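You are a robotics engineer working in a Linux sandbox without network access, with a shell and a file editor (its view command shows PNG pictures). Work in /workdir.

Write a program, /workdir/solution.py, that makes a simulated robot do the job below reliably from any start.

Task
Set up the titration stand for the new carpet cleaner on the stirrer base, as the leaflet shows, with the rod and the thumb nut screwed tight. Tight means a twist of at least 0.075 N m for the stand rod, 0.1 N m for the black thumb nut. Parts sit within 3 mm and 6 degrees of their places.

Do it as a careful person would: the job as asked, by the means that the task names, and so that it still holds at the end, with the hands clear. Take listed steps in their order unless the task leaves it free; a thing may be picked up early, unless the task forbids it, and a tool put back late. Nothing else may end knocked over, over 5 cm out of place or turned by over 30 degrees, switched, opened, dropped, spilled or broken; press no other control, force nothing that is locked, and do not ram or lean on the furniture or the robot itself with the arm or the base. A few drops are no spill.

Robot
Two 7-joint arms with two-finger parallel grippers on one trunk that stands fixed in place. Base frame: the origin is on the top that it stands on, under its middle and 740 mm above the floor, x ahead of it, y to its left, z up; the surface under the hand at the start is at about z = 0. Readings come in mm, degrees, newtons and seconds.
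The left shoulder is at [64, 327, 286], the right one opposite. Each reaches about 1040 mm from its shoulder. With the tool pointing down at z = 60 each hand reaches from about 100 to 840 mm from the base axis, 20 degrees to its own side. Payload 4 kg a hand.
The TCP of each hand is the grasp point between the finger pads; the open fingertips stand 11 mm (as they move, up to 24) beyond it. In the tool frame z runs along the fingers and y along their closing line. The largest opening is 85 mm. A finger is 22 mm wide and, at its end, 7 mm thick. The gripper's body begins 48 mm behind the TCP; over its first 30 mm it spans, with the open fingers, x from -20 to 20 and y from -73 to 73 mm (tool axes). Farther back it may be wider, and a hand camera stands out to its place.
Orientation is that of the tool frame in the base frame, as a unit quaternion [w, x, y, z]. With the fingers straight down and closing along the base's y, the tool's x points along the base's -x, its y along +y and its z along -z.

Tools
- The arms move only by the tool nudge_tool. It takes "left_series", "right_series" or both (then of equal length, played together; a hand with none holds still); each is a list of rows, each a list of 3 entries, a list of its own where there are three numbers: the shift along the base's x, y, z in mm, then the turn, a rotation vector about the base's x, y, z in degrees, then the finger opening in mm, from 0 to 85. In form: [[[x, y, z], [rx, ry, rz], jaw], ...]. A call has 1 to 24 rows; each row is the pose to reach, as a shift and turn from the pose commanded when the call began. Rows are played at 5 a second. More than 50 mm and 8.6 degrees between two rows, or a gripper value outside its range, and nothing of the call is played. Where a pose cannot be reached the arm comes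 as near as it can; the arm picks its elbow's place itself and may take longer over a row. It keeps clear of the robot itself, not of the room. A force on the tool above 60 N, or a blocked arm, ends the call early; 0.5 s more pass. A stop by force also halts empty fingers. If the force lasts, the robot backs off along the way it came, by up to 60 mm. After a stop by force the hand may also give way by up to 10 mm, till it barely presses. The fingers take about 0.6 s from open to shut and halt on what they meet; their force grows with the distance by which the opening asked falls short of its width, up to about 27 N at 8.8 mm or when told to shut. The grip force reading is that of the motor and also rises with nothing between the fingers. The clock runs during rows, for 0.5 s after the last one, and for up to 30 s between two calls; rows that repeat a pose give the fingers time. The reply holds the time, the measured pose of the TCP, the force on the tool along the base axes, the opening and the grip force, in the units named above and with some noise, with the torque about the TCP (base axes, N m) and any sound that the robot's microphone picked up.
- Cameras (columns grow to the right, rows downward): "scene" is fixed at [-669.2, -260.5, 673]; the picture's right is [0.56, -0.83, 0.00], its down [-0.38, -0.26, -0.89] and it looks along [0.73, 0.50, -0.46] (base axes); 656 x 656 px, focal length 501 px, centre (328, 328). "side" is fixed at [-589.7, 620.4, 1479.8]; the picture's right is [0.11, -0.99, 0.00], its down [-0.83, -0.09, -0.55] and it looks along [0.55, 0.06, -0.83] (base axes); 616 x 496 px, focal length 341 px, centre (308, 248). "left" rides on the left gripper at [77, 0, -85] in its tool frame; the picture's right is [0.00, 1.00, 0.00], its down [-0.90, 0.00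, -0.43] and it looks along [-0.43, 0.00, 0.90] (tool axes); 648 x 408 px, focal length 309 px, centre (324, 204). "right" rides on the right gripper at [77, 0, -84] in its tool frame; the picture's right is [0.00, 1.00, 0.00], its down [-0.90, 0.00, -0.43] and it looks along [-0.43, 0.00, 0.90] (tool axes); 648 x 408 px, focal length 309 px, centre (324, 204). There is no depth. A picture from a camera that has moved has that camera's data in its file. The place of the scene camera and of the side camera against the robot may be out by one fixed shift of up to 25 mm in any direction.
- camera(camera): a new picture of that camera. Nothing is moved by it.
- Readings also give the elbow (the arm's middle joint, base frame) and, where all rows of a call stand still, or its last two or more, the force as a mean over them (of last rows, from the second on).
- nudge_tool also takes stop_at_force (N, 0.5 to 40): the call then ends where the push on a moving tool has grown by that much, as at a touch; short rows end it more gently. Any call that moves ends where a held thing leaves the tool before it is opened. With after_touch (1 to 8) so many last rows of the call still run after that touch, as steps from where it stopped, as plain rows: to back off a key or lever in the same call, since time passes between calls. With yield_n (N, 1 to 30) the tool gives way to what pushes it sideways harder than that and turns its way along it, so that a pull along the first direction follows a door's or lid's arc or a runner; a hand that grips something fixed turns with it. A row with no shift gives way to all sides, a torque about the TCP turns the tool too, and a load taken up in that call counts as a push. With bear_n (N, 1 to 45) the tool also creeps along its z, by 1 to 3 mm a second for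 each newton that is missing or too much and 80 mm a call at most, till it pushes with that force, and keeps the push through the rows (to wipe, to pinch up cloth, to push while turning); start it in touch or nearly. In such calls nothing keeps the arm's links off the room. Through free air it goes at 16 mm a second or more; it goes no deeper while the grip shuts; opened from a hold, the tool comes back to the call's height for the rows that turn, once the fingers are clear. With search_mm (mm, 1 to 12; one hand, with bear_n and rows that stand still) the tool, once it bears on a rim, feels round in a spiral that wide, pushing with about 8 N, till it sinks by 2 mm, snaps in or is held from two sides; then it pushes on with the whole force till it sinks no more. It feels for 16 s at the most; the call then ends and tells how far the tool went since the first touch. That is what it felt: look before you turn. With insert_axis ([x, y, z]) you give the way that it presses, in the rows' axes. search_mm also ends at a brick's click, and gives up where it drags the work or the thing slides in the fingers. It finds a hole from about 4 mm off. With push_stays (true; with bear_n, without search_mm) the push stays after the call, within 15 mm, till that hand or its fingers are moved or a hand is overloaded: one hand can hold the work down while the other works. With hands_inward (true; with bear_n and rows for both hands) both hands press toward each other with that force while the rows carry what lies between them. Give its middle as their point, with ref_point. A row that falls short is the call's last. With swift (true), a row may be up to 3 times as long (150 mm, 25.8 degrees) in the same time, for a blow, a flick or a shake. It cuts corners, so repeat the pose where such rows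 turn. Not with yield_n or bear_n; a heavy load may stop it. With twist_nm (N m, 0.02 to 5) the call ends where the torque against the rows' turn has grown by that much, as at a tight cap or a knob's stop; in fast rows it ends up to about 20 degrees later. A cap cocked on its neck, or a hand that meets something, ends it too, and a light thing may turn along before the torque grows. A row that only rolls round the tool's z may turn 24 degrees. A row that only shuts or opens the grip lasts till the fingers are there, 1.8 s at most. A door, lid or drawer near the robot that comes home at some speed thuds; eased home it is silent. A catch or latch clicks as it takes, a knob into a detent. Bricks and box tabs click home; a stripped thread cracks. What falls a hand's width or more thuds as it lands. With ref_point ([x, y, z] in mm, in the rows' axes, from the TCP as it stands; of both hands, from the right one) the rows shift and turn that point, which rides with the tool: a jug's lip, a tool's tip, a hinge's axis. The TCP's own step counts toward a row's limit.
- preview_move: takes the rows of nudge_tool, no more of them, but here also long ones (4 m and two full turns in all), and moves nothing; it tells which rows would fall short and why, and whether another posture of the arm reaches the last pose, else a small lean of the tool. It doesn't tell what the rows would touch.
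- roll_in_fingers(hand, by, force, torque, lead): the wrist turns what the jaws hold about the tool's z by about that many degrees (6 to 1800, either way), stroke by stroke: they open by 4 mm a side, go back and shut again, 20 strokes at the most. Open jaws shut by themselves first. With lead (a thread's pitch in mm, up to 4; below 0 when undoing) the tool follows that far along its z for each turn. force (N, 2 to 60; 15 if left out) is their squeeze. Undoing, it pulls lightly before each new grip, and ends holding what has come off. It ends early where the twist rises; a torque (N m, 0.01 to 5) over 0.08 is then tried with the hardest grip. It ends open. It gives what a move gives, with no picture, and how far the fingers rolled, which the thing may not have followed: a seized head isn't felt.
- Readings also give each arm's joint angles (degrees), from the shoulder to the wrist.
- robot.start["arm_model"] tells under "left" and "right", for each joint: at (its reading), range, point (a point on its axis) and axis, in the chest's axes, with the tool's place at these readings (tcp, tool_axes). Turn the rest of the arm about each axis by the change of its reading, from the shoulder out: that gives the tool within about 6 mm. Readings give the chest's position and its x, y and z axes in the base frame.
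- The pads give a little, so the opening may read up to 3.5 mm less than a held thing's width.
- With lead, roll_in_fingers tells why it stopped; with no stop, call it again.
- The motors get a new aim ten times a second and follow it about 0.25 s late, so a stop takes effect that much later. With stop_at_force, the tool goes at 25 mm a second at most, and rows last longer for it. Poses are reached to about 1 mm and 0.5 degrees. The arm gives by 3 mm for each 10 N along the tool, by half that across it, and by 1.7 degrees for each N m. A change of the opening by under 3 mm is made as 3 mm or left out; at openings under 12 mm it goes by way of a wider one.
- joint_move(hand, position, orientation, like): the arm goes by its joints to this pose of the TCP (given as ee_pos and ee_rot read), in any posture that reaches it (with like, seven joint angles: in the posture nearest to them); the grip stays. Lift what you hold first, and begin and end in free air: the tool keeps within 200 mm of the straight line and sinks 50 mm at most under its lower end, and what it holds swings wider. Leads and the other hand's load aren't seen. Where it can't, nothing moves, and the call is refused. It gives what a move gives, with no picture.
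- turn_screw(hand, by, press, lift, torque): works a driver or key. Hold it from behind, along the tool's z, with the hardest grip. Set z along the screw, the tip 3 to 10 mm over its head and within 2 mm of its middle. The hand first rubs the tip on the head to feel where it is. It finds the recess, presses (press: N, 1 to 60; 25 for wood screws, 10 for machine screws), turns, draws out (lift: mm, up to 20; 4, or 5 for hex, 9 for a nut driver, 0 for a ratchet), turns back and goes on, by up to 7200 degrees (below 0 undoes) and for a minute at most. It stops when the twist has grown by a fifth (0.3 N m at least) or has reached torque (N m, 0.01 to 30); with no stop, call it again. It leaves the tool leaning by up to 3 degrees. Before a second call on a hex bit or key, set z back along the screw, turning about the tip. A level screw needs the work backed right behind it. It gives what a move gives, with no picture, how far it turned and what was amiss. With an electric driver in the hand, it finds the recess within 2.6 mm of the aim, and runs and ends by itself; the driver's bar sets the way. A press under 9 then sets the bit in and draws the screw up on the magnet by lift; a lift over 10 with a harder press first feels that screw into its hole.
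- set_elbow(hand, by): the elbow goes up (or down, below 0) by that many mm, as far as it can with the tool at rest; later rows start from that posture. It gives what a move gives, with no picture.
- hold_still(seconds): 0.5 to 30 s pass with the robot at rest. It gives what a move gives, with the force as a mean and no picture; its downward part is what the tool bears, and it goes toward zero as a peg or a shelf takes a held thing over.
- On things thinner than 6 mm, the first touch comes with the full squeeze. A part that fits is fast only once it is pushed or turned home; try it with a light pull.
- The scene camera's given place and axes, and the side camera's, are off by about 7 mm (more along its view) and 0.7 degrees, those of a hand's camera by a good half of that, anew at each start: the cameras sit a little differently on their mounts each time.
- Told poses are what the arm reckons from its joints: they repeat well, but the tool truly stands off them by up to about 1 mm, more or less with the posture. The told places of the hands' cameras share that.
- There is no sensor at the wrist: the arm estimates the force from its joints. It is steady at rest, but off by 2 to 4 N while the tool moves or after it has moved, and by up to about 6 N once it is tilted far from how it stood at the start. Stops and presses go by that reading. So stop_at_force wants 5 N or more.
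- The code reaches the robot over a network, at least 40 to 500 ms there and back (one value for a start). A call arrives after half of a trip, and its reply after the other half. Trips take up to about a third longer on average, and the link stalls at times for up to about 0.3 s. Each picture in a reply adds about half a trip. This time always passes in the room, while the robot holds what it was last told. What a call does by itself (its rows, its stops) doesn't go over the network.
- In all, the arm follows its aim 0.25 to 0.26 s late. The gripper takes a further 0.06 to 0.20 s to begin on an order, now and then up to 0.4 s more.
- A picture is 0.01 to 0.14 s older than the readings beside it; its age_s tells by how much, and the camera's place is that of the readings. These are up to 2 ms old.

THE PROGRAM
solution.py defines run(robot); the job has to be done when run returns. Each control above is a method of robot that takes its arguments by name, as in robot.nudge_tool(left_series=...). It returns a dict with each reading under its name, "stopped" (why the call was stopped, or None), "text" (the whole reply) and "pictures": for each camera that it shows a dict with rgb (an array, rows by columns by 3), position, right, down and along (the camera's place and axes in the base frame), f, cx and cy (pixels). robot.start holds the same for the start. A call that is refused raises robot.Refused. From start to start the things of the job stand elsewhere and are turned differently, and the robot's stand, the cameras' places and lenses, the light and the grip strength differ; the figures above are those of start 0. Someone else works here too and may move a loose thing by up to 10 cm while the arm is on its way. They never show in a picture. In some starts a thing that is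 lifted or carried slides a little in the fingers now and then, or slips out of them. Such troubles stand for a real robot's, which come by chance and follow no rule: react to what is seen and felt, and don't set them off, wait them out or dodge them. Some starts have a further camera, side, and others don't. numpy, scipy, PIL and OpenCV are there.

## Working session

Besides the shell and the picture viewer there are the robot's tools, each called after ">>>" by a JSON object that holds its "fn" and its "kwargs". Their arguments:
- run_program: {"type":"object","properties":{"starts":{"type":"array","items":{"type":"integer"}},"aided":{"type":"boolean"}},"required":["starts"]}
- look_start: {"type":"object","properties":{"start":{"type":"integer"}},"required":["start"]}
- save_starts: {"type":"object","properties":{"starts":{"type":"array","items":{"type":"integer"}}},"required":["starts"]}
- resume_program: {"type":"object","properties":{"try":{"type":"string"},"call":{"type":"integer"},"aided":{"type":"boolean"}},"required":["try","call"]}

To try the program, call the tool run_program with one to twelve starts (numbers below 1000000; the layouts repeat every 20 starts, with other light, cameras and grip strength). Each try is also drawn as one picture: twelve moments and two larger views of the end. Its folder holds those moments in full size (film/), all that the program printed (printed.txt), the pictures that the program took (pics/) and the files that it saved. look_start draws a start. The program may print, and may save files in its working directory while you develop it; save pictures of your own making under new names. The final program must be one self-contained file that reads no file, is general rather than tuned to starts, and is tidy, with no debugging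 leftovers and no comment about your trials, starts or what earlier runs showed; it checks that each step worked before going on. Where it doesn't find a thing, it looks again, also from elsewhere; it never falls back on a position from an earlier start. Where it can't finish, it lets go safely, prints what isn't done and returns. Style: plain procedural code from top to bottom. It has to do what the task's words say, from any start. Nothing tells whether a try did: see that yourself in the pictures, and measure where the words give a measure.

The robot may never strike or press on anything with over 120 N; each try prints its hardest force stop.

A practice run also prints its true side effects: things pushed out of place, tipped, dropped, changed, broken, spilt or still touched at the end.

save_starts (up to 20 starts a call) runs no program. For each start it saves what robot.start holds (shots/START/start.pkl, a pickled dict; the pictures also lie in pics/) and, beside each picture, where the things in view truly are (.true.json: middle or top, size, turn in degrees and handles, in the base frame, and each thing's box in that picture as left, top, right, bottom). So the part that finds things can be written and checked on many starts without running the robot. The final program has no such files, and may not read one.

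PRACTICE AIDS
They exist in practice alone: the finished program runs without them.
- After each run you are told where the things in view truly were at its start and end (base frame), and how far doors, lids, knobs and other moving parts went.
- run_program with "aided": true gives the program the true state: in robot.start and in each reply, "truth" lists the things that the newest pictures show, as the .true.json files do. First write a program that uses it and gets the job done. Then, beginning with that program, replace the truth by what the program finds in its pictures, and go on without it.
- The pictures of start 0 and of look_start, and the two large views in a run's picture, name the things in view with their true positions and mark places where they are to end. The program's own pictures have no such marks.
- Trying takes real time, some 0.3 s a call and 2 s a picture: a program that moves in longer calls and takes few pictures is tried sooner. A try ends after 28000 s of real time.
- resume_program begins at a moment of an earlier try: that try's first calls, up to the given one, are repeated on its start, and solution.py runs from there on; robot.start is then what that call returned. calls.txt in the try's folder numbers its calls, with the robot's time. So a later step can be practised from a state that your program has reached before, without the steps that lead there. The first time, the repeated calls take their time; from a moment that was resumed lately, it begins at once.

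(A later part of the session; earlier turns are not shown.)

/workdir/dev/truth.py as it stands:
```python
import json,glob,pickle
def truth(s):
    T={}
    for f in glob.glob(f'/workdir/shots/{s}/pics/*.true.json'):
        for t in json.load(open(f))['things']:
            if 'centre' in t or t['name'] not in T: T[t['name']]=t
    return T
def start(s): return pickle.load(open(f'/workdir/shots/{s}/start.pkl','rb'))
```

View /workdir/dev/m.png

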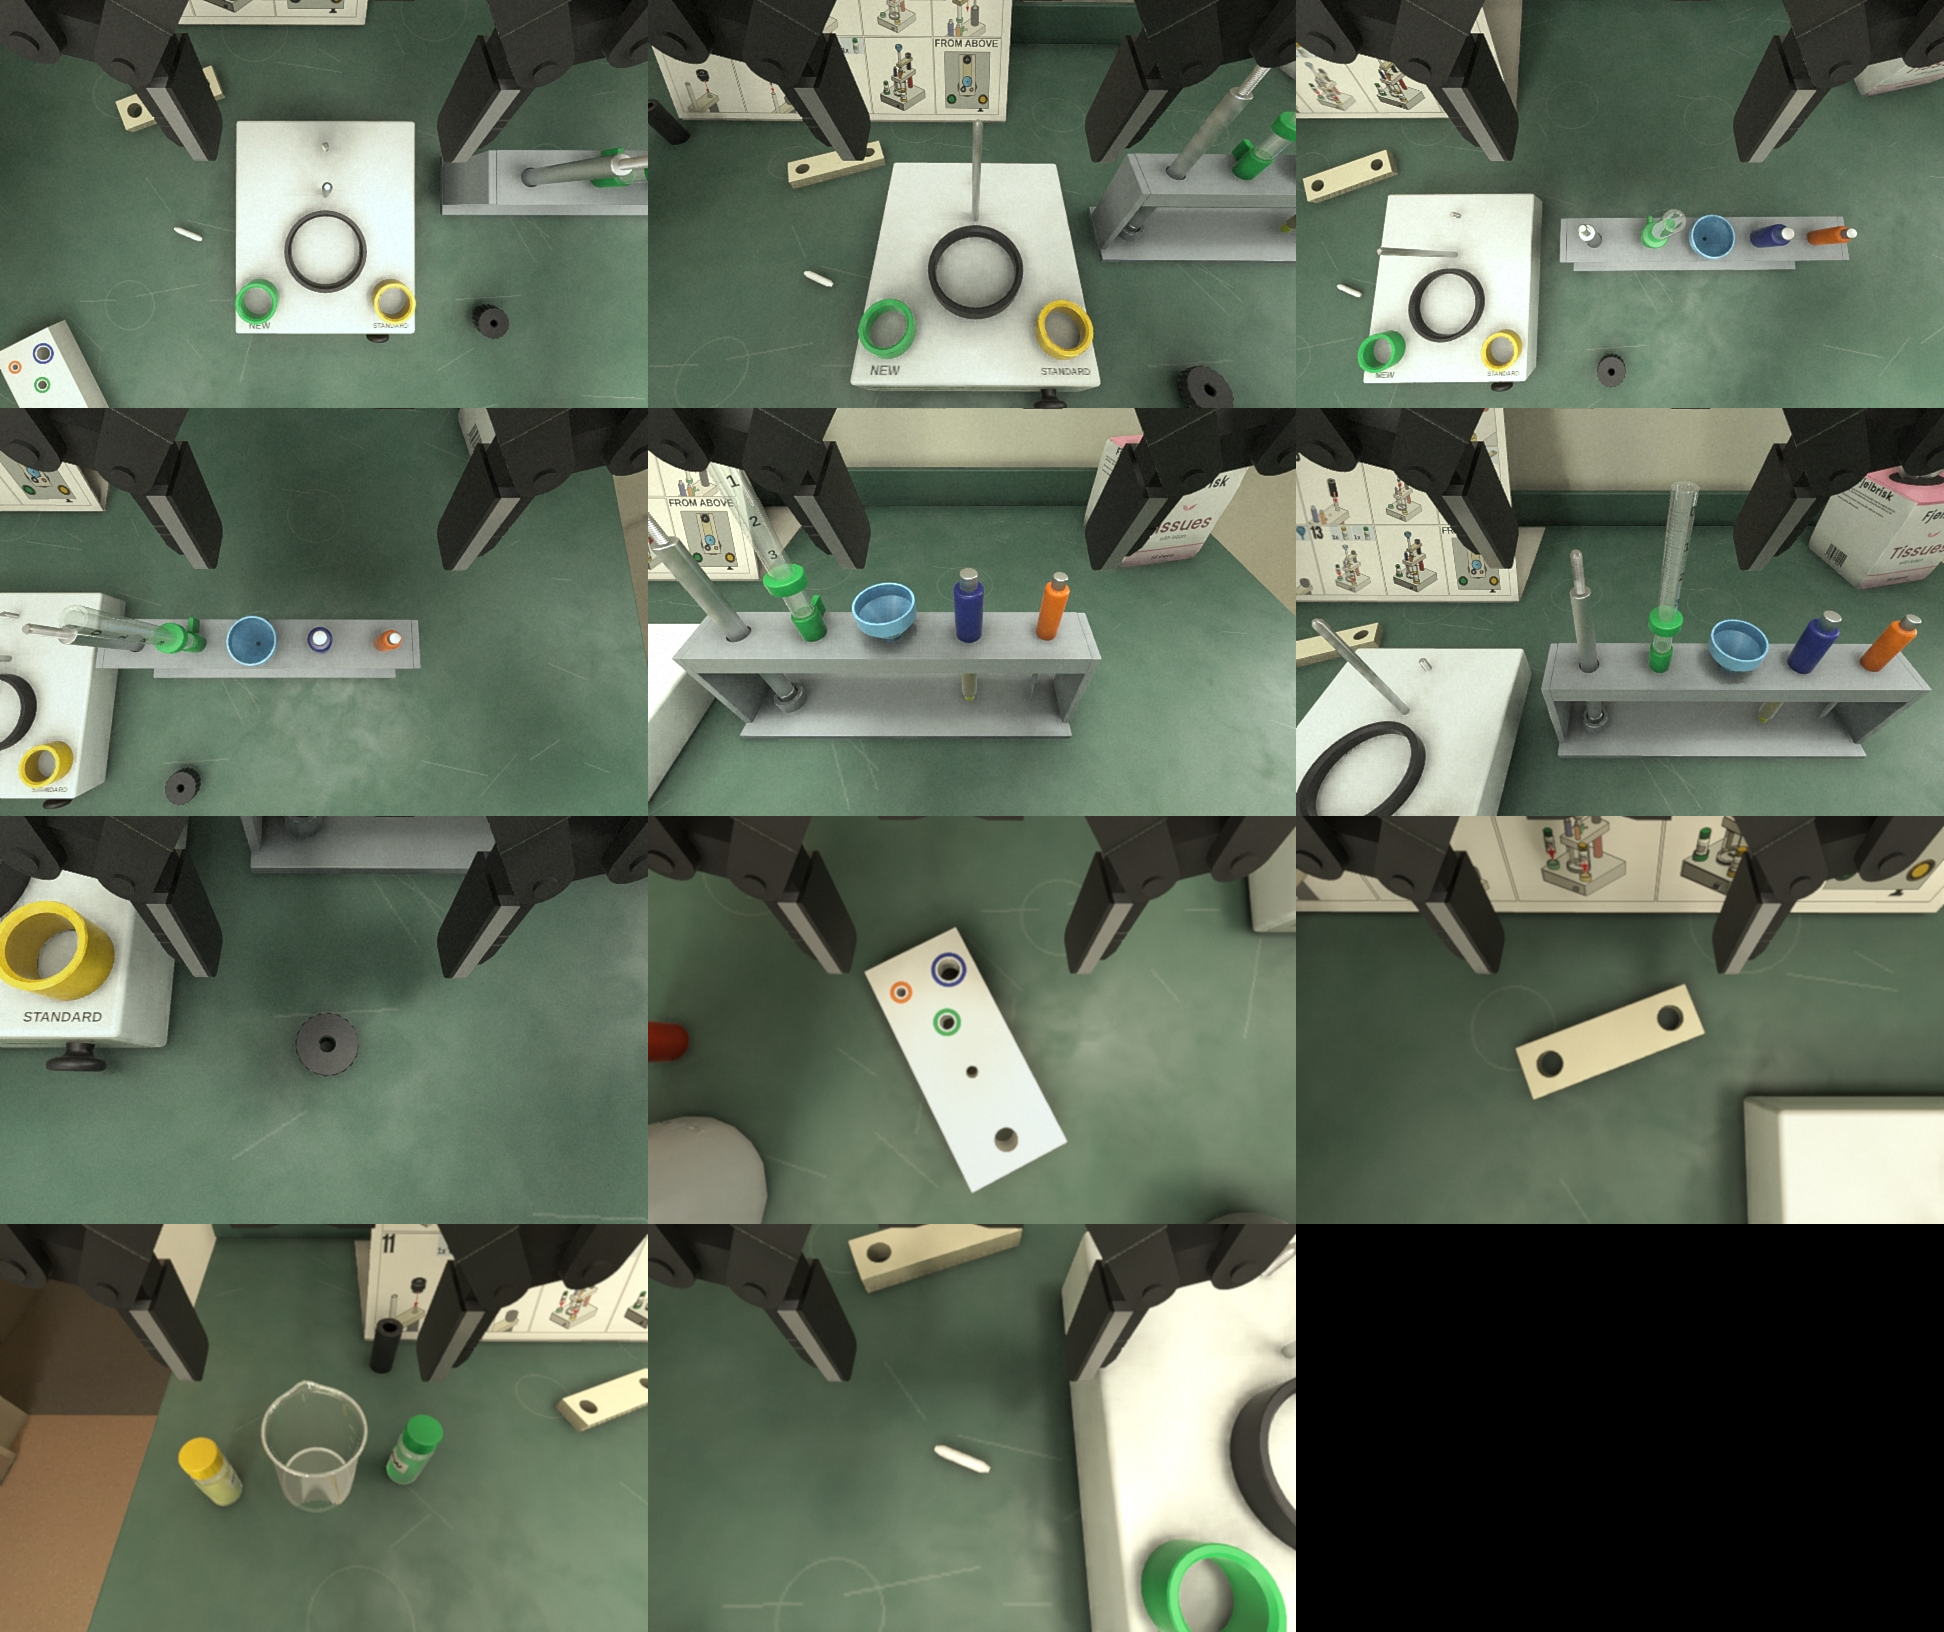

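View /workdir/runs/004_start2/film.png

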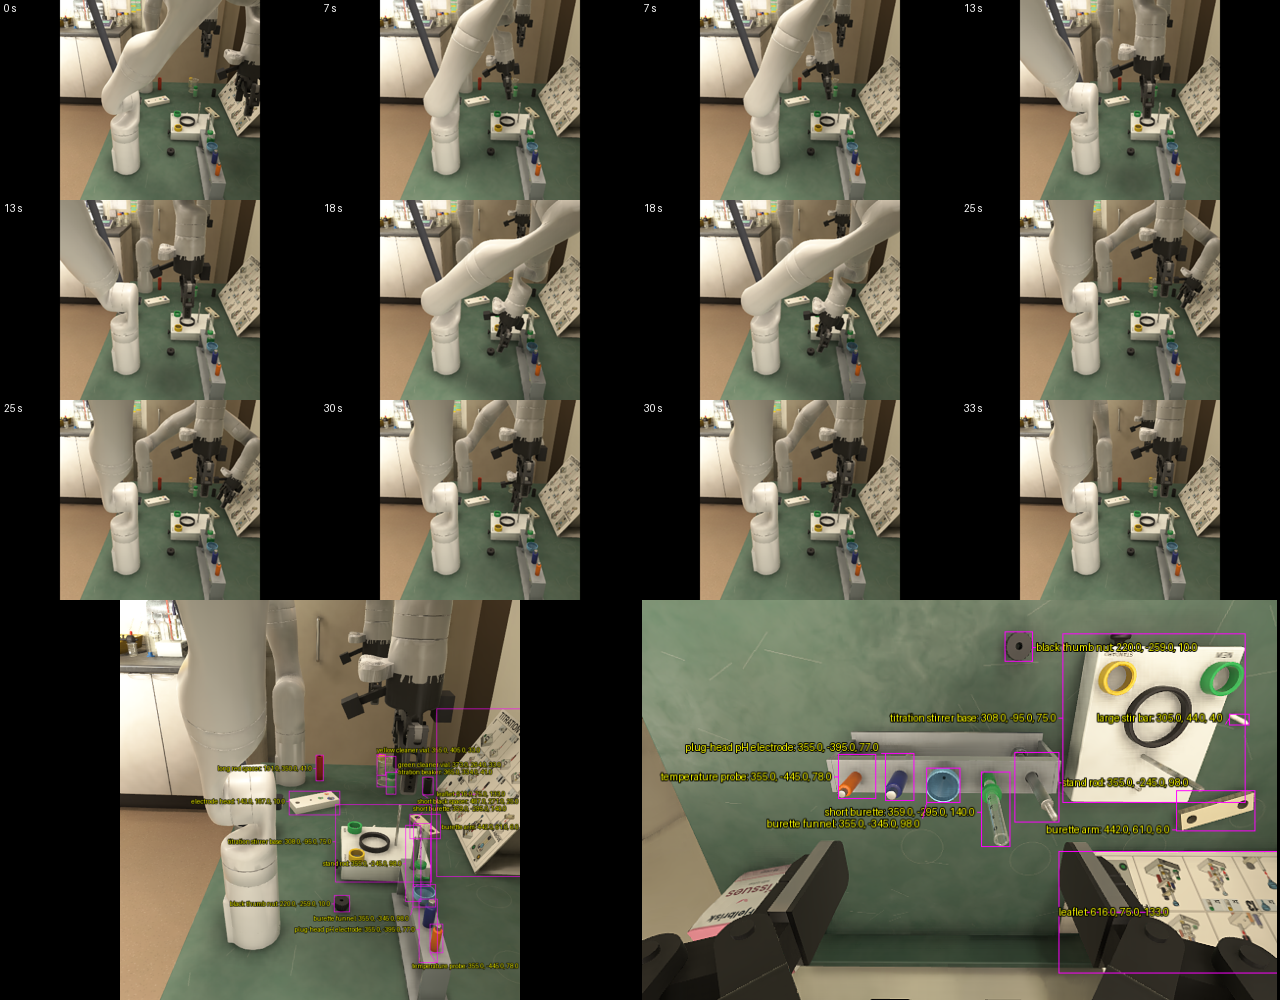

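```bash
cd /workdir; python3 - <<'E'
import sys; sys.path.insert(0,'dev')
from truth import *
import numpy as np
from PIL import Image
short={'titration beaker':'bk','large stir bar':'bar','long red spacer':'red','short black spacer':'blk','electrode head':'head','burette arm':'arm','green cleaner vial':'gv','yellow cleaner vial':'yv','black thumb nut':'nut','leaflet':'leaf'}
for s in range(20):
    T=truth(s); st=start(s)
    b=T['titration stirrer base']; a=np.radians(b['yaw']); R=np.array([[np.cos(a),np.sin(a)],[-np.sin(a),np.cos(a)]])
    out=''
    for n,k in short.items():
        if n in T:
            p=R@(np.array(T[n]['centre'][:2])-b['centre'][:2]); out+=f' {k}({p[0]:.0f},{p[1]:.0f})'
    print(s,out, 'f',st['pictures']['left']['f'],st['pictures']['right']['f'],st['pictures']['left']['rgb'].shape[:2])
W=Image.new('RGB',(5*389,4*245))
for s in range(20):
    W.paste(Image.open(f'shots/{s}/pics/000_left.png').resize((389,245)),((s%5)*389,(s//5)*245))
W.save('dev/m.png')
E
ls -l --time-style=full-iso runs/004_start2 | cut -c30- | sort -k3 | sed -n '2p;$p'
```

```text
0  bk(-243,-147) bar(-163,49) red(-371,-161) blk(-155,-25) head(-343,73) arm(-146,134) gv(-450,86) yv(-325,170) nut(231,-21) leaf(-198,303) f 308.9 308.9 (408, 648)
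1  bk(-441,154) bar(-117,120) red(-353,43) blk(-515,-130) head(-245,58) arm(-10,171) gv(-528,41) yv(-321,-23) nut(251,125) leaf(-141,310) f 308.9 308.9 (408, 648)
2  bk(-429,57) bar(-139,-3) red(-445,-157) blk(-366,179) head(-262,-165) arm(-156,134) gv(-359,65) yv(-500,47) nut(164,-88) leaf(-170,308) f 308.9 308.9 (408, 648)
3  bk(-415,-118) red(-127,-157) blk(-212,-87) head(-311,33) arm(-153,68) gv(-477,247) yv(-409,65) nut(272,-40) leaf(-170,308) f 308.9 308.9 (408, 648)
4  bk(-414,1) bar(-170,-84) red(-43,-199) blk(-436,-182) head(-248,111) arm(-242,-231) gv(-413,-71) yv(-149,-23) nut(-37,151) leaf(-170,307) f 308.9 308.9 (408, 648)
5  bk(-250,-116) bar(-258,115) red(-83,140) blk(-310,-205) head(-397,29) arm(131,141) gv(-76,-233) yv(-245,38) nut(86,-138) leaf(-170,307) f 308.9 308.9 (408, 648)
6  bk(-149,-170) bar(-327,-18) red(-298,-127) blk(-520,-88) head(-238,69) arm(-134,36) gv(-327,133) yv(-453,37) nut(-25,158) leaf(-170,307) f 308.9 308.9 (408, 648)
7  bk(-453,158) red(-120,162) blk(-370,118) head(-195,44) arm(-165,-144) gv(-314,52) yv(-354,-3) nut(112,138) leaf(-170,307) f 308.9 308.9 (408, 648)
8  bk(-197,-26) red(-328,-75) blk(-99,-137) head(-269,116) arm(-426,-146) gv(-359,172) yv(-467,170) nut(-72,143) leaf(-151,306) f 308.9 308.9 (408, 648)
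9  bk(-313,-218) bar(47,211) red(-392,41) blk(-190,-9) head(-190,91) arm(-97,-179) gv(-244,-49) yv(-271,135) nut(193,-94) leaf(-248,303) f 308.9 308.9 (408, 648)
10  bk(-351,72) red(-441,38) blk(-323,-196) head(-176,80) arm(-241,-170) gv(-331,3) yv(-510,-140) nut(106,200) leaf(-173,307) f 308.9 308.9 (408, 648)
11  bk(-233,110) red(-518,117) blk(-119,78) head(-436,12) arm(-293,-100) gv(-199,-71) yv(-145,-19) nut(236,184) leaf(-175,298) f 308.9 308.9 (408, 648)
12  bk(-326,-15) bar(125,-86) red(-157,86) blk(-320,-122) head(-187,-74) arm(141,173) gv(-405,142) yv(-526,52) nut(188,-61) leaf(-139,275) f 308.9 308.9 (408, 648)
13  bk(-104,-194) bar(-337,137) red(-395,204) blk(-151,-76) head(-471,-22) arm(-191,66) gv(-249,59) yv(-249,-48) leaf(-113,264) f 308.9 308.9 (408, 648)
14  bk(-556,-73) bar(-320,-27) red(-64,-221) blk(-120,-32) head(-250,57) arm(-398,139) gv(-251,-129) yv(-431,-170) nut(68,-229) leaf(-107,251) f 308.9 308.9 (408, 648)
15  bk(-172,63) red(-382,31) blk(-487,122) head(-376,-134) arm(-192,-76) gv(-535,37) yv(-202,157) nut(-59,147) leaf(-161,300) f 308.9 308.9 (408, 648)
16  bk(-407,-13) bar(-279,-81) red(-50,-170) blk(-153,101) head(-246,42) arm(-414,119) gv(-109,-191) yv(-491,151) nut(-127,14) leaf(-170,307) f 308.9 308.9 (408, 648)
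17  bk(-247,-92) bar(129,135) red(-153,109) blk(-358,-75) head(-235,18) arm(-288,124) gv(-366,8) yv(-83,173) nut(61,206) leaf(-219,311) f 308.9 308.9 (408, 648)
18  bk(-310,-171) bar(98,-177) red(-316,117) blk(-151,-75) head(-232,76) arm(-186,-179) gv(-262,-71) yv(-390,-57) nut(176,-19) leaf(-137,304) f 308.9 308.9 (408, 648)
19  bk(-438,-183) red(-366,250) blk(-407,-28) head(-290,110) arm(-165,-78) gv(-437,232) yv(-257,-110) nut(37,156) leaf(-99,305) f 308.9 308.9 (408, 648)
486 1970-01-01 00:00:00.000000000 +0000 calls.txt
096 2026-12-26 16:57:21.346234802 +0000 film
```

View /workdir/dev/m.png

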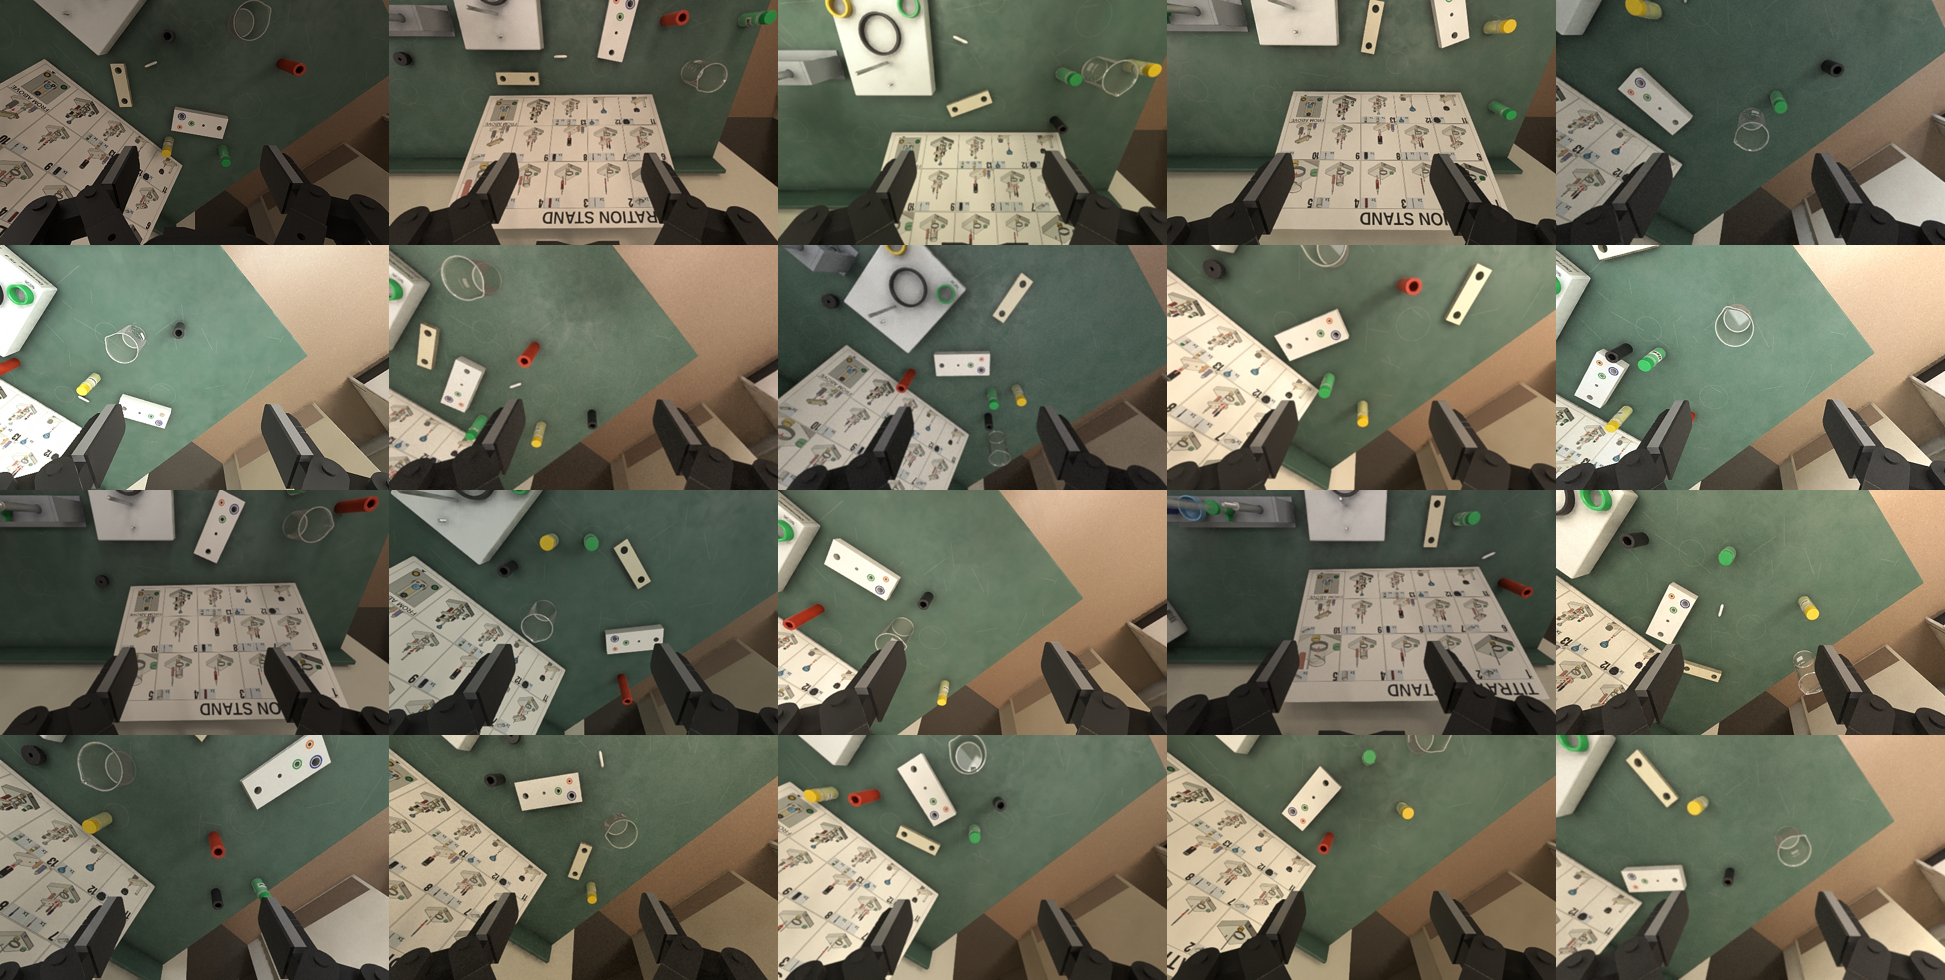

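```bash
cd /workdir; cat > solution.py <<'E'
import numpy as np, cv2, time, pickle
from scipy.spatial.transform import Rotation as Rot
def pose(r,h):
    q=r[h+'_ee_rot']; return np.array(r[h+'_ee_pos']),Rot.from_quat([q[1],q[2],q[3],q[0]])
def run(robot):
    st={'r':robot.start,'k':0}; LOG=[]
    T0=time.time()
    def go(h,p,R,jaw=85,hold=0,tag=''):
        p0,R0=pose(st['r'],h)
        d=np.array(p)-p0; rv=np.degrees((R*R0.inv()).as_rotvec())
        n=int(max(1,np.ceil(np.linalg.norm(d)/45),np.ceil(np.linalg.norm(rv)/8)))
        rows=[[list(d*(i+1)/n),list(rv*(i+1)/n),jaw] for i in range(n)]
        rows+= [rows[-1]]*hold
        t=time.time()
        st['r']=robot.nudge_tool(**{h+'_series':rows})
        p1,R1=pose(st['r'],h)
        print(tag,'rows',len(rows),'wall %.1f'%(time.time()-t),'t',st['r']['time_s'],'err',(p1-p).round(1),np.degrees((R1*R.inv()).as_rotvec()).round(2),st['r'][h+'_joint angles'],st['r'][h+'_ft_force'])
        if st['r']['stopped']: print(st['r']['text'])
    def pic(h):
        t=time.time()
        r=robot.camera(camera=h)
        print('pic',st['k'],'wall %.1f'%(time.time()-t))
        LOG.append((h,st['r'],r['pictures'][h])); st['k']+=1
    D=Rot.from_quat([0,1,0,0])
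    def ori(az,tilt): return Rot.from_euler('z',az,degrees=True)*Rot.from_rotvec([0,-np.radians(tilt),0])*D
    def look(h,tgt,dist,elev,az=0,jaw=85):
        R=ori(az,90-elev-25.5)
        cam=np.array(tgt)-R.apply([-0.43,0,0.903])*dist
        go(h,cam-R.apply([77,0,-85]),R,jaw,hold=2)
        pic(h)
    go('left',[369,250,330],D)
    for k in range(4): go('right',[330,-95,260],D,tag='same')
    r=robot.hold_still(seconds=1); st['r']=r; print(pose(r,'right')[0])
    for k in range(3): go('right',[330,-95,220],D,hold=3,tag='same2')
    for k in range(4): go('right',[330+0.5*k,-95,220],D,hold=1,tag='small')
    for az in (0,-45,-90,-135,-180,-225,-270):
        look('right',[320,-95,50],260,70,az)
        look('right',[320,-95,50],235,85,az)
    look('right',[320,-95,50],260,70,-135)
    for jaw in (85,60,40,20,0):
        go('right',[300,-95,200],ori(-90,0),jaw,hold=3); pic('right')
    go('right',[330,-120,330],ori(-90,0),85)
    # left hand seen by the right camera
    go('left',[330,130,250],ori(0,0),30)
    look('right',[330,130,340],330,10,90-360*0) if False else None
    print(robot.preview_move(right_series=[[[0,0,0],[0,0,-200],85]])['text'])
    print(robot.preview_move(right_series=[[[0,0,0],[0,0,200],85]])['text'])
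    print(robot.preview_move(right_series=[[[600,0,0],[0,0,0],85]]))
    print(time.time()-T0)
    pickle.dump(LOG,open('log.pkl','wb'))
E
```

```text
(no output)
```

>>> {"fn": "run_program", "kwargs": {"starts": [2]}}

```text
start 2: the program ran to its end; ended at 66 s after 58 calls; force stops 0; side effects: none; picture: runs/005_start2/film.png
truly, at the start (base frame, mm): titration beaker middle [365.0, 334.0, 41.0], turned 12.0 degrees; large stir bar middle [305.0, 44.0, 4.0], turned -113.0 degrees; long red spacer middle [151.0, 350.0, 41.0], turned -112.0 degrees; short black spacer middle [487.0, 271.0, 25.0], turned 32.0 degrees; electrode head middle [143.0, 167.0, 10.0], turned 117.0 degrees; plug-head pH electrode middle [355.0, -395.0, 77.0], turned -90.0 degrees; temperature probe middle [355.0, -445.0, 78.0], turned -90.0 degrees; short burette middle [359.0, -295.0, 140.0], turned -90.0 degrees; burette arm middle [442.0, 61.0, 6.0], turned -159.0 degrees; burette funnel middle [355.0, -345.0, 98.0], turned -90.0 degrees; green cleaner vial middle [373.0, 264.0, 33.0], turned 178.0 degrees; yellow cleaner vial middle [355.0, 405.0, 33.0], turned 38.0 degrees; stand rod middle [355.0, -245.0, 98.0], turned -90.0 degrees; black thumb nut middle [220.0, -259.0, 10.0], turned 174.0 degrees; leaflet middle [616.0, 75.0, 133.0], turned -90.0 degrees; titration stirrer base middle [308.0, -95.0, 75.0], turned -90.0 degrees
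truly, at the end (base frame, mm): titration beaker middle [365.0, 334.0, 41.0], turned 12.0 degrees; large stir bar middle [305.0, 44.0, 4.0], turned -113.0 degrees; long red spacer middle [151.0, 350.0, 41.0], turned -112.0 degrees; short black spacer middle [487.0, 271.0, 25.0], turned 32.0 degrees; electrode head middle [143.0, 167.0, 10.0], turned 117.0 degrees; plug-head pH electrode middle [355.0, -395.0, 77.0], turned -90.0 degrees; temperature probe middle [355.0, -445.0, 78.0], turned -90.0 degrees; short burette middle [359.0, -295.0, 140.0], turned -90.0 degrees; burette arm middle [442.0, 61.0, 6.0], turned -159.0 degrees; burette funnel middle [355.0, -345.0, 98.0], turned -90.0 degrees; green cleaner vial middle [373.0, 264.0, 33.0], turned 178.0 degrees; yellow cleaner vial middle [355.0, 405.0, 33.0], turned 38.0 degrees; stand rod middle [355.0, -245.0, 98.0], turned -90.0 degrees; black thumb nut middle [220.0, -259.0, 10.0], turned 174.0 degrees; titration stirrer base middle [308.0, -95.0, 75.0], turned -90.0 degrees; leaflet middle [616.0, 75.0, 133.0], turned -90.0 degrees
.01] [29.9, 13.3, -15.6, 113.4, 9.8, 50.3, -51.0] [-0.8, -0.9, -0.2]
pic 8 wall 1.1
 rows 4 wall 1.3 t 38.9 err [-0.3  0.3  0.2] [ 0.34 -0.23  0.06] [55.0, 8.2, -6.6, 130.3, 33.5, 35.8, -87.8] [1.5, 0.2, 0.1]
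pic 9 wall 0.8
 rows 8 wall 1.4 t 41.4 err [0.4 0.  0.1] [0.03 0.28 0.03] [43.0, 13.3, -0.2, 112.7, 6.6, 54.2, -92.0] [1.2, -0.6, 0.3]
pic 10 wall 0.9
 rows 4 wall 1.1 t 43.3 err [ 0.5 -0.2 -0.4] [-0.01  0.07  0.3 ] [69.7, 19.2, 9.0, 114.3, 20.8, 54.4, -119.0] [-0.3, -1.7, 0.2]
pic 11 wall 1.1
 rows 8 wall 1.4 t 45.9 err [-0.4 -0.4 -0.3] [-0.1   0.07 -0.33] [56.8, 14.0, 16.8, 112.3, 0.3, 58.0, -130.7] [-0.7, -0.4, 1.0]
pic 12 wall 0.8
 rows 4 wall 1.0 t 47.7 err [-0.5  0.6  0.7] [ 0.06 -0.24  0.04] [65.9, 28.2, 16.3, 99.6, 5.9, 69.1, -143.4] [0.7, -1.8, 1.1]
pic 13 wall 0.8
 rows 19 wall 2.9 t 52.5 err [ 0.2  0.1 -0.5] [-0.03 -0.35  0.21] [31.6, 12.6, -12.4, 114.2, 3.8, 47.8, -0.7] [-1.2, -1.7, 0.1]
pic 14 wall 1.2
 rows 9 wall 1.5 t 55.3 err [ 0.2 -0.1  0.3] [-0.32 -0.16 -0.16] [26.7, 13.0, -21.2, 114.6, 6.1, 53.6, 38.8] [0.0, 0.7, -0.2]
pic 15 wall 0.8
 rows 4 wall 0.9 t 57.1 err [ 0.  -0.3  0.3] [0.16 0.32 0.16] [26.0, 12.9, -21.3, 114.7, 5.3, 53.5, 40.2] [0.5, -0.1, 0.1]
pic 16 wall 0.8
 rows 4 wall 1.0 t 58.9 err [-0.3 -0.3 -0.9] [ 0.16 -0.16  0.08] [26.3, 12.7, -21.3, 115.1, 5.8, 52.8, 39.6] [0.0, 0.1, 0.4]
pic 17 wall 1.1
 rows 4 wall 0.9 t 60.7 err [-0.2  0.2  0.8] [ 0.    0.   -0.16] [26.4, 12.8, -21.2, 114.6, 5.8, 53.6, 39.2] [-0.2, -0.4, 0.4]
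pic 18 wall 0.8
 rows 4 wall 1.0 t 62.4 err [ 0.8  0.  -0.3] [ 0.    0.   -0.16] [26.4, 13.0, -21.2, 114.6, 5.8, 53.4, 39.2] [0.1, -0.2, 0.5]
pic 19 wall 0.8
 rows 4 wall 1.1 t 64.2 err [-0.5 -0.4 -0.2] [-0.24  0.08  0.32] [20.1, 5.6, -19.5, 96.7, 2.0, 78.2, 50.4] [1.7, -0.8, -0.2]
 rows 4 wall 1.4 t 65.7 err [-0.9 -1.   0.1] [0.11 0.   0.  ] [22.9, 8.4, -15.6, 108.9, 2.6, 63.0, 140.5] [-1.6, 0.3, 0.2]
every row is in reach
right hand would fall short: row 1 (row 1: joint 6, 7 at its end (1 is at the shoulder); short by 1.0 mm and 5.0 degrees; another posture of the arm reaches the last pose)
{'stopped': None, 'text': 'right hand would fall short: row 1 (row 1: joint 4, 6 at its end (1 is at the shoulder); short by 260.0 mm and 0.0 degrees; no clear posture reaches the last pose from here)', 'right hand would fall short': 'row 1 (row 1: joint 4, 6 at its end (1 is at the shoulder); short by 260.0 mm and 0.0 degrees; no clear posture reaches the last pose from here)', 'pictures': {}}
60.442116260528564
```

```bash
cd /workdir; grep -v '^pic' runs/005_start2/printed.txt | head -22 | cut -c1-150;  python3 - <<'E'
import pickle,cv2,numpy as np
L=pickle.load(open('runs/005_start2/log.pkl','rb'))
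print(L[3][2]['position'],L[3][2]['right'],L[3][1]['right_ee_rot'])
W=np.vstack([np.hstack([L[k][2]['rgb'] for k in ks]) for ks in ([4,8,15],[16,18,19])])
cv2.imwrite('dev/m.png',W[:,:,::-1])
E
```

```text
 rows 4 wall 1.3 t 2.2 err [ 0.8 -0.6 -0.2] [0. 0. 0.] [9.4, 1.9, -5.1, 100.4, 0.2, 77.7, 165.5] [-1.5, 1.9, -2.0]
same rows 6 wall 1.2 t 4.2 err [0.1 0.5 0.6] [-0.23 -0.23  0.11] [-13.7, 32.0, -83.2, 103.0, 33.2, 75.6, 102.5] [-0.5, 0.0, 0.6]
same rows 1 wall 0.6 t 5.1 err [-0.1 -0.4 -0.4] [0.   0.   0.11] [-14.3, 32.1, -83.5, 103.3, 33.2, 75.2, 102.7] [-1.1, 0.5, 0.4]
same rows 1 wall 1.2 t 6.0 err [ 0.  -0.1 -0.3] [ 0.    0.46 -0.34] [-14.1, 32.4, -83.2, 103.0, 32.8, 75.6, 102.5] [-0.9, 0.0, 0.3]
same rows 1 wall 0.6 t 6.9 err [-0.2 -0.5  0.6] [ 0.   -0.11  0.23] [-14.3, 32.1, -83.5, 103.2, 33.1, 75.4, 102.8] [-1.0, -0.5, -0.4]
[329.8 -95.4 260.5]
same2 rows 4 wall 0.9 t 10.0 err [ 0.2  0.3 -0.2] [ 0.34 -0.34  0.  ] [-12.0, 34.2, -79.8, 108.3, 36.5, 68.9, 99.7] [0.3, 1.1, -1.1]
same2 rows 4 wall 0.9 t 11.5 err [ 0.3  0.5 -0.2] [-0.23  0.23  0.  ] [-11.3, 34.6, -79.3, 107.6, 36.4, 69.8, 99.7] [0.2, 0.9, -1.2]
same2 rows 4 wall 1.5 t 13.2 err [-0.7 -0.8 -0.2] [ 0.11 -0.11  0.  ] [-11.9, 34.2, -79.7, 108.3, 36.4, 69.1, 99.7] [-0.4, 1.1, -1.6]
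small rows 2 wall 0.7 t 14.3 err [ 0.3  0.2 -0.2] [ 0.11 -0.11  0.  ] [-11.7, 34.3, -79.5, 108.1, 36.5, 69.2, 99.7] [-0.8, 0.6, -0.9]
small rows 2 wall 0.7 t 15.4 err [-0.1  0.2  0.9] [ 0.11 -0.23  0.  ] [-11.8, 34.2, -79.6, 108.0, 36.4, 69.3, 99.7] [-1.0, 0.6, -1.1]
small rows 2 wall 0.8 t 16.5 err [ 0.4  0.  -0.3] [0.11 0.34 0.  ] [-11.7, 34.8, -79.4, 107.6, 36.3, 69.6, 100.1] [-0.6, 0.1, -0.9]
small rows 2 wall 0.7 t 17.6 err [-0.1  0.2 -0.4] [-0.34  0.34  0.  ] [-11.0, 34.8, -79.0, 107.3, 36.4, 70.1, 99.9] [-0.9, 0.1, -0.8]
 rows 3 wall 1.4 t 18.9 err [-0.7 -0.5  0.3] [ 0.   -0.34  0.  ] [-10.8, 36.5, -79.4, 110.4, 33.8, 68.1, 98.5] [1.3, 0.1, 0.7]
 rows 4 wall 1.0 t 20.7 err [ 1.2  0.  -0.4] [-0.25  0.01 -0.07] [-8.5, 51.6, -73.4, 95.8, 31.4, 79.6, 109.0] [0.5, -0.9, 0.4]
 rows 8 wall 1.4 t 23.3 err [-0.5  0.3 -0.1] [ 0.42 -0.09  0.02] [-8.7, 27.6, -67.9, 111.7, 23.8, 57.8, 65.7] [0.4, 0.3, -0.4]
 rows 4 wall 1.0 t 25.1 err [ 0.  -0.   0.7] [-0.38 -0.03  0.14] [-23.0, 40.4, -70.7, 110.0, 20.9, 57.4, 80.6] [1.3, 0.3, -0.1]
 rows 8 wall 1.4 t 27.7 err [ 0.1 -0.1  0.1] [ 0.18  0.02 -0.32] [-0.9, 20.1, -53.3, 112.8, 15.9, 51.4, 30.1] [-0.3, -0.1, -0.6]
 rows 4 wall 1.1 t 29.5 err [ 0.  -0.3 -0.6] [-0.22 -0.33  0.44] [-30.4, 21.6, -65.6, 127.0, 4.5, 32.6, 55.2] [0.1, 0.8, -0.2]
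 rows 8 wall 1.5 t 32.2 err [-0.4  0.4 -0. ] [-0.04  0.03 -0.29] [17.8, 14.5, -29.3, 113.5, 9.5, 48.8, -7.3] [-0.6, -0.9, -1.5]
 rows 4 wall 1.3 t 34.1 err [-0.2 -0.   0.4] [ 0.03 -0.06 -0.06] [9.9, 3.4, -31.4, 136.5, 1.2, 20.1, 2.9] [0.1, -0.9, 0.7]
 rows 8 wall 1.5 t 36.7 err [ 0.3 -0.2 -0.2] [-0.11 -0.   -0.01] [29.9, 13.3, -15.6, 113.4, 9.8, 50.3, -51.0] [-0.8, -0.9, -0.2]
[305.  -80.2 284.4] [ 0.7054  0.7088 -0.0059] [-0.163, 0.376, 0.91, 0.065]
```

View /workdir/dev/m.png

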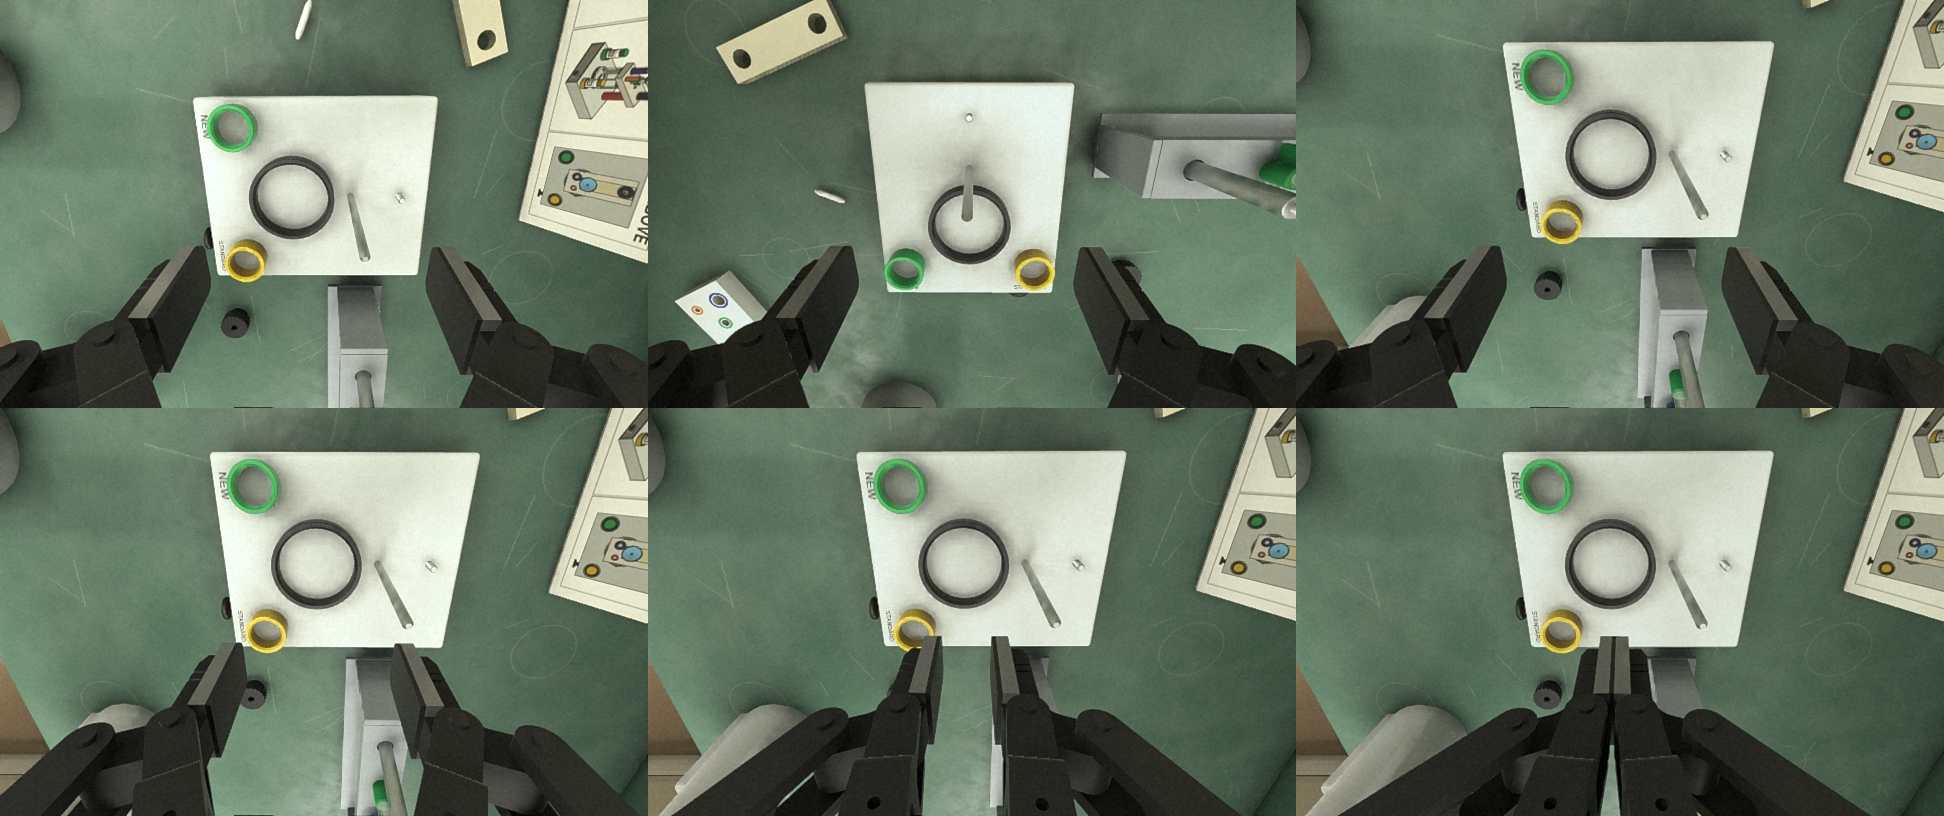

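```bash
cd /workdir; cat > dev/geo.py <<'E'
# offline geometry tools
import numpy as np, cv2, json, glob, pickle
from scipy.spatial.transform import Rotation as Rot
from scipy.optimize import least_squares
from scipy.ndimage import map_coordinates, gaussian_filter
def mkview(p):
    A=np.array([p['right'],p['down'],p['along']]).T
    u,_,vt=np.linalg.svd(A); A=u@vt
    im=gaussian_filter(p['rgb'].astype(float),(0.6,0.6,0))
    return dict(pos=np.array(p['position'],float),A=A,f=p['f'],c=np.array([p['cx'],p['cy']])-0.5,rgb=p['rgb'],im=im)
def loadpic(path):
    p=json.load(open(path[:-4]+'.json')); p['rgb']=cv2.imread(path)[:,:,::-1].copy(); return mkview(p)
def campose(v,cal): return v['pos']+v['A']@cal[:3], v['A']@Rot.from_rotvec(np.radians(cal[3:6])).as_matrix()
def proj(v,cal,P):
    o,A=campose(v,cal); Q=(P-o)@A; xy=Q[:,:2]/Q[:,2:]
    r2=(xy**2).sum(1,keepdims=True)
    c=v['c']+(cal[8:10] if len(cal)>8 else 0)
    return c+v['f']*(1+cal[6]/100)*xy*(1+cal[7]/100*r2)
def ray(v,cal,px):
    o,A=campose(v,cal); c=v['c']+(cal[8:10] if len(cal)>8 else 0)
    d=(np.array(px,float)-c)/(v['f']*(1+cal[6]/100)); xy=d.copy()
    for _ in range(6): xy=d/(1+cal[7]/100*(xy**2).sum(-1,keepdims=True))
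    return o,np.concatenate([xy,np.ones(xy.shape[:-1]+(1,))],-1)@A.T
def onz(v,cal,px,z):
    o,d=ray(v,cal,px); return o+d*((z-o[2])/d[...,2:])
def circle(c,r,n=40):
    a=(np.arange(n)+.5)*2*np.pi/n; e=np.stack([np.cos(a),np.sin(a),0*a],1)
    return np.array(c)+r*e, np.stack([-e[:,1],e[:,0],0*a],1), e
def seg(a,b,n=25):
    a=np.array(a,float);b=np.array(b,float);t=np.linspace(.08,.92,n)[:,None]
    return a+(b-a)*t,np.tile((b-a)/np.linalg.norm(b-a),(n,1))
def sides(c,r,z0,z1,eye,n=10):
    d=eye[:2]-np.array(c); L=np.linalg.norm(d); a0=np.arctan2(d[1],d[0]); da=np.arccos(min(r/L,1))
    out=[]
    for s in(1,-1):
        x=np.array(c)+r*np.array([np.cos(a0+s*da),np.sin(a0+s*da)])
        out.append(seg([*x,z0],[*x,z1],n))
    return np.vstack([o[0] for o in out]),np.vstack([o[1] for o in out])
def fingermask(px):
    x=np.abs(px[:,0]-324); return (px[:,1]>225)&((x>85)|(px[:,1]>330))
def search(v,px,nrm,R):
    t=np.arange(-R-1,R+1.01,.5)
    S=px[:,None]+nrm[:,None]*t[None,:,None]
    prof=np.stack([map_coordinates(v['im'][:,:,c],[S[...,1],S[...,0]],order=1,mode='nearest') for c in range(3)],-1)
    g=np.linalg.norm(prof[:,2:]-prof[:,:-2],axis=-1); tt=t[1:-1]
    k=np.argmax(g[:,1:-1]*np.exp(-.5*(tt[1:-1]/R)**2),1)+1; i=np.arange(len(k))
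    a,b,c=g[i,k-1],g[i,k],g[i,k+1]; den=a-2*b+c
    off=tt[k]+.5*np.clip(.5*(a-c)/np.where(den<-1e-6,den,-1e9),-1,1)
    ok=(b>=a)&(b>=c)&(b>8)
    return off,ok
def fit(views,x0,model,calof,ranges=(8,5,3,2,1.5),prior=None,mask=fingermask,verbose=True):
    """model(x,view,eye)-> P,T,visible"""
    x=np.array(x0,float)
    for R in ranges:
        obs=[]
        for v in views:
            cal=calof(x,v); eye=campose(v,cal)[0]
            P,T,vis=model(x,v,eye); px=proj(v,cal,P); d=proj(v,cal,P+.1*T)-px; d/=np.linalg.norm(d,axis=1,keepdims=True)+1e-12
            n=np.stack([d[:,1],-d[:,0]],1); off,ok=search(v,px,n,R)
            ok&=vis&(px[:,0]>4)&(px[:,0]<644)&(px[:,1]>4)&(px[:,1]<404)
            if mask: ok&=~mask(px)
            obs.append((ok,px+n*off[:,None],n,eye))
        def res(x,split=False):
            o=[]
            for v,(ok,q,n,eye) in zip(views,obs):
                o.append(((proj(v,calof(x,v),model(x,v,eye)[0])-q)*n).sum(1)[ok])
            if split: return o
            if prior: o.append(prior(x))
            return np.concatenate(o)
        s=least_squares(res,x,loss='cauchy',f_scale=max(.3,R/5),diff_step=None,x_scale='jac',max_nfev=12); x=s.x
    if verbose: print('med abs',[round(float(np.median(np.abs(o))),2) if len(o) else None for o in res(x,True)])
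    return x
def overlay(v,cal,P,box=None,s=3):
    px=proj(v,cal,P)
    if box is None:
        lo=np.maximum(px.min(0)-12,0).astype(int); hi=np.minimum(px.max(0)+12,[648,408]).astype(int); box=(*lo,*hi)
    im=cv2.resize(v['rgb'][box[1]:box[3],box[0]:box[2],::-1],None,fx=s,fy=s,interpolation=cv2.INTER_CUBIC)
    for p in (px-box[:2]+.5)*s-.5: cv2.circle(im,(int(round(p[0])),int(round(p[1]))),1,(255,0,255),-1)
    return im
def tile(ims,path='/workdir/dev/m.png',W=1900):
    x=y=h=0;pos=[]
    for im in ims:
        if x+im.shape[1]>W and x>0: x=0;y+=h;h=0
        pos.append((x,y));x+=im.shape[1]+2;h=max(h,im.shape[0]+2)
    C=np.zeros((y+h,max(p[0]+im.shape[1] for p,im in zip(pos,ims)),3),np.uint8)
    for (x,y),im in zip(pos,ims): C[y:y+im.shape[0],x:x+im.shape[1]]=im
    cv2.imwrite(path,C)
E
cat > dev/fitbase.py <<'E'
import sys; sys.path.insert(0,'/workdir/dev')
from geo import *
np.set_printoptions(precision=2,suppress=True,linewidth=150)
L=pickle.load(open('/workdir/runs/005_start2/log.pkl','rb'))
V=[mkview(l[2]) for l in L[:16]]+[loadpic(f) for f in sorted(glob.glob('/workdir/runs/004_start2/pics/0*_right.png'))[1:3]]
names='X Y yaw W D H ringv ro ri rh cu cv cro cri ch pinv pinr'.split()
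x0=[0]*10+[315,-95,-90,80,95,45,-20,35,30,9,58,-62,17,14,16,28,3]
def model(x,v,eye):
    g=dict(zip(names,x[10:])); R=Rot.from_euler('z',g['yaw'],degrees=True).as_matrix(); o=np.array([g['X'],g['Y'],0]); e=(eye-o)@R
    W,D,H=g['W'],g['D'],g['H']; out=[]
    for a,b,vis in [((-W,-D),(W,-D),e[1]>-D),((W,-D),(W,D),e[0]<W),((W,D),(-W,D),e[1]<D),((-W,D),(-W,-D),e[0]>-W)]:
        P,T=seg([*a,H],[*b,H]); out.append((P,T,np.full(len(P),vis)))
    for c,ro,ri,h in [((0,g['ringv']),g['ro'],g['ri'],g['rh']),((g['cu'],g['cv']),g['cro'],g['cri'],g['ch']),((-g['cu'],g['cv']),g['cro'],g['cri'],g['ch'])]:
        for r,z,sg,lim in [(ro,H+h,-1,0),(ro,H,1,0),(ri,H+h,1,0)]:
            P,T,n=circle([*c,z],r,32); out.append((P,T,sg*((e-P)*n).sum(1)>0))
    P,T=sides((0,g['pinv']),g['pinr'],H+5,145,e); out.append((P,T,np.full(len(P),np.hypot(e[0],e[1]-g['pinv'])>25)))
    return np.vstack([a[0] for a in out])@R.T+o,np.vstack([a[1] for a in out])@R.T,np.concatenate([a[2] for a in out])
x=fit(V,x0,model,lambda x,v:x[:10],ranges=(10,8,6,4,3,2,1.5),prior=lambda x:np.r_[x[8:10]/3,x[:3]/30])
print('cal',x[:10]); print(dict(zip(names,x[10:].round(2).tolist())))
np.save('/workdir/dev/cal2r.npy',x[:10])
ims=[]
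for v in (V[4],V[8],V[17]):
    P,T,vis=model(x,v,campose(v,x[:10])[0]); ims.append(overlay(v,x[:10],P[vis],s=2.4))
tile(ims)
E
time python3 dev/fitbase.py
```

```text
med abs [0.14, 0.16, 0.12, 0.13, 0.14, 0.14, 0.14, 0.34, 0.23, 0.38, 0.2, 0.09, 0.41, 0.35, 0.19, 0.24, 0.2, 0.33]
cal [ 2.76  3.82  0.28 -0.57 -0.26  0.01 -0.63 -0.8  -0.1   0.99]
{'X': 314.37, 'Y': -95.17, 'yaw': -90.15, 'W': 80.22, 'D': 95.35, 'H': 44.11, 'ringv': -20.03, 'ro': 35.0, 'ri': 30.21, 'rh': 13.91, 'cu': 58.45, 'cv': -63.48, 'cro': 17.22, 'cri': 17.5, 'ch': 17.44, 'pinv': 29.05, 'pinr': 2.93}
real	0m12.721s
user	0m16.357s
sys	0m0.317s
```

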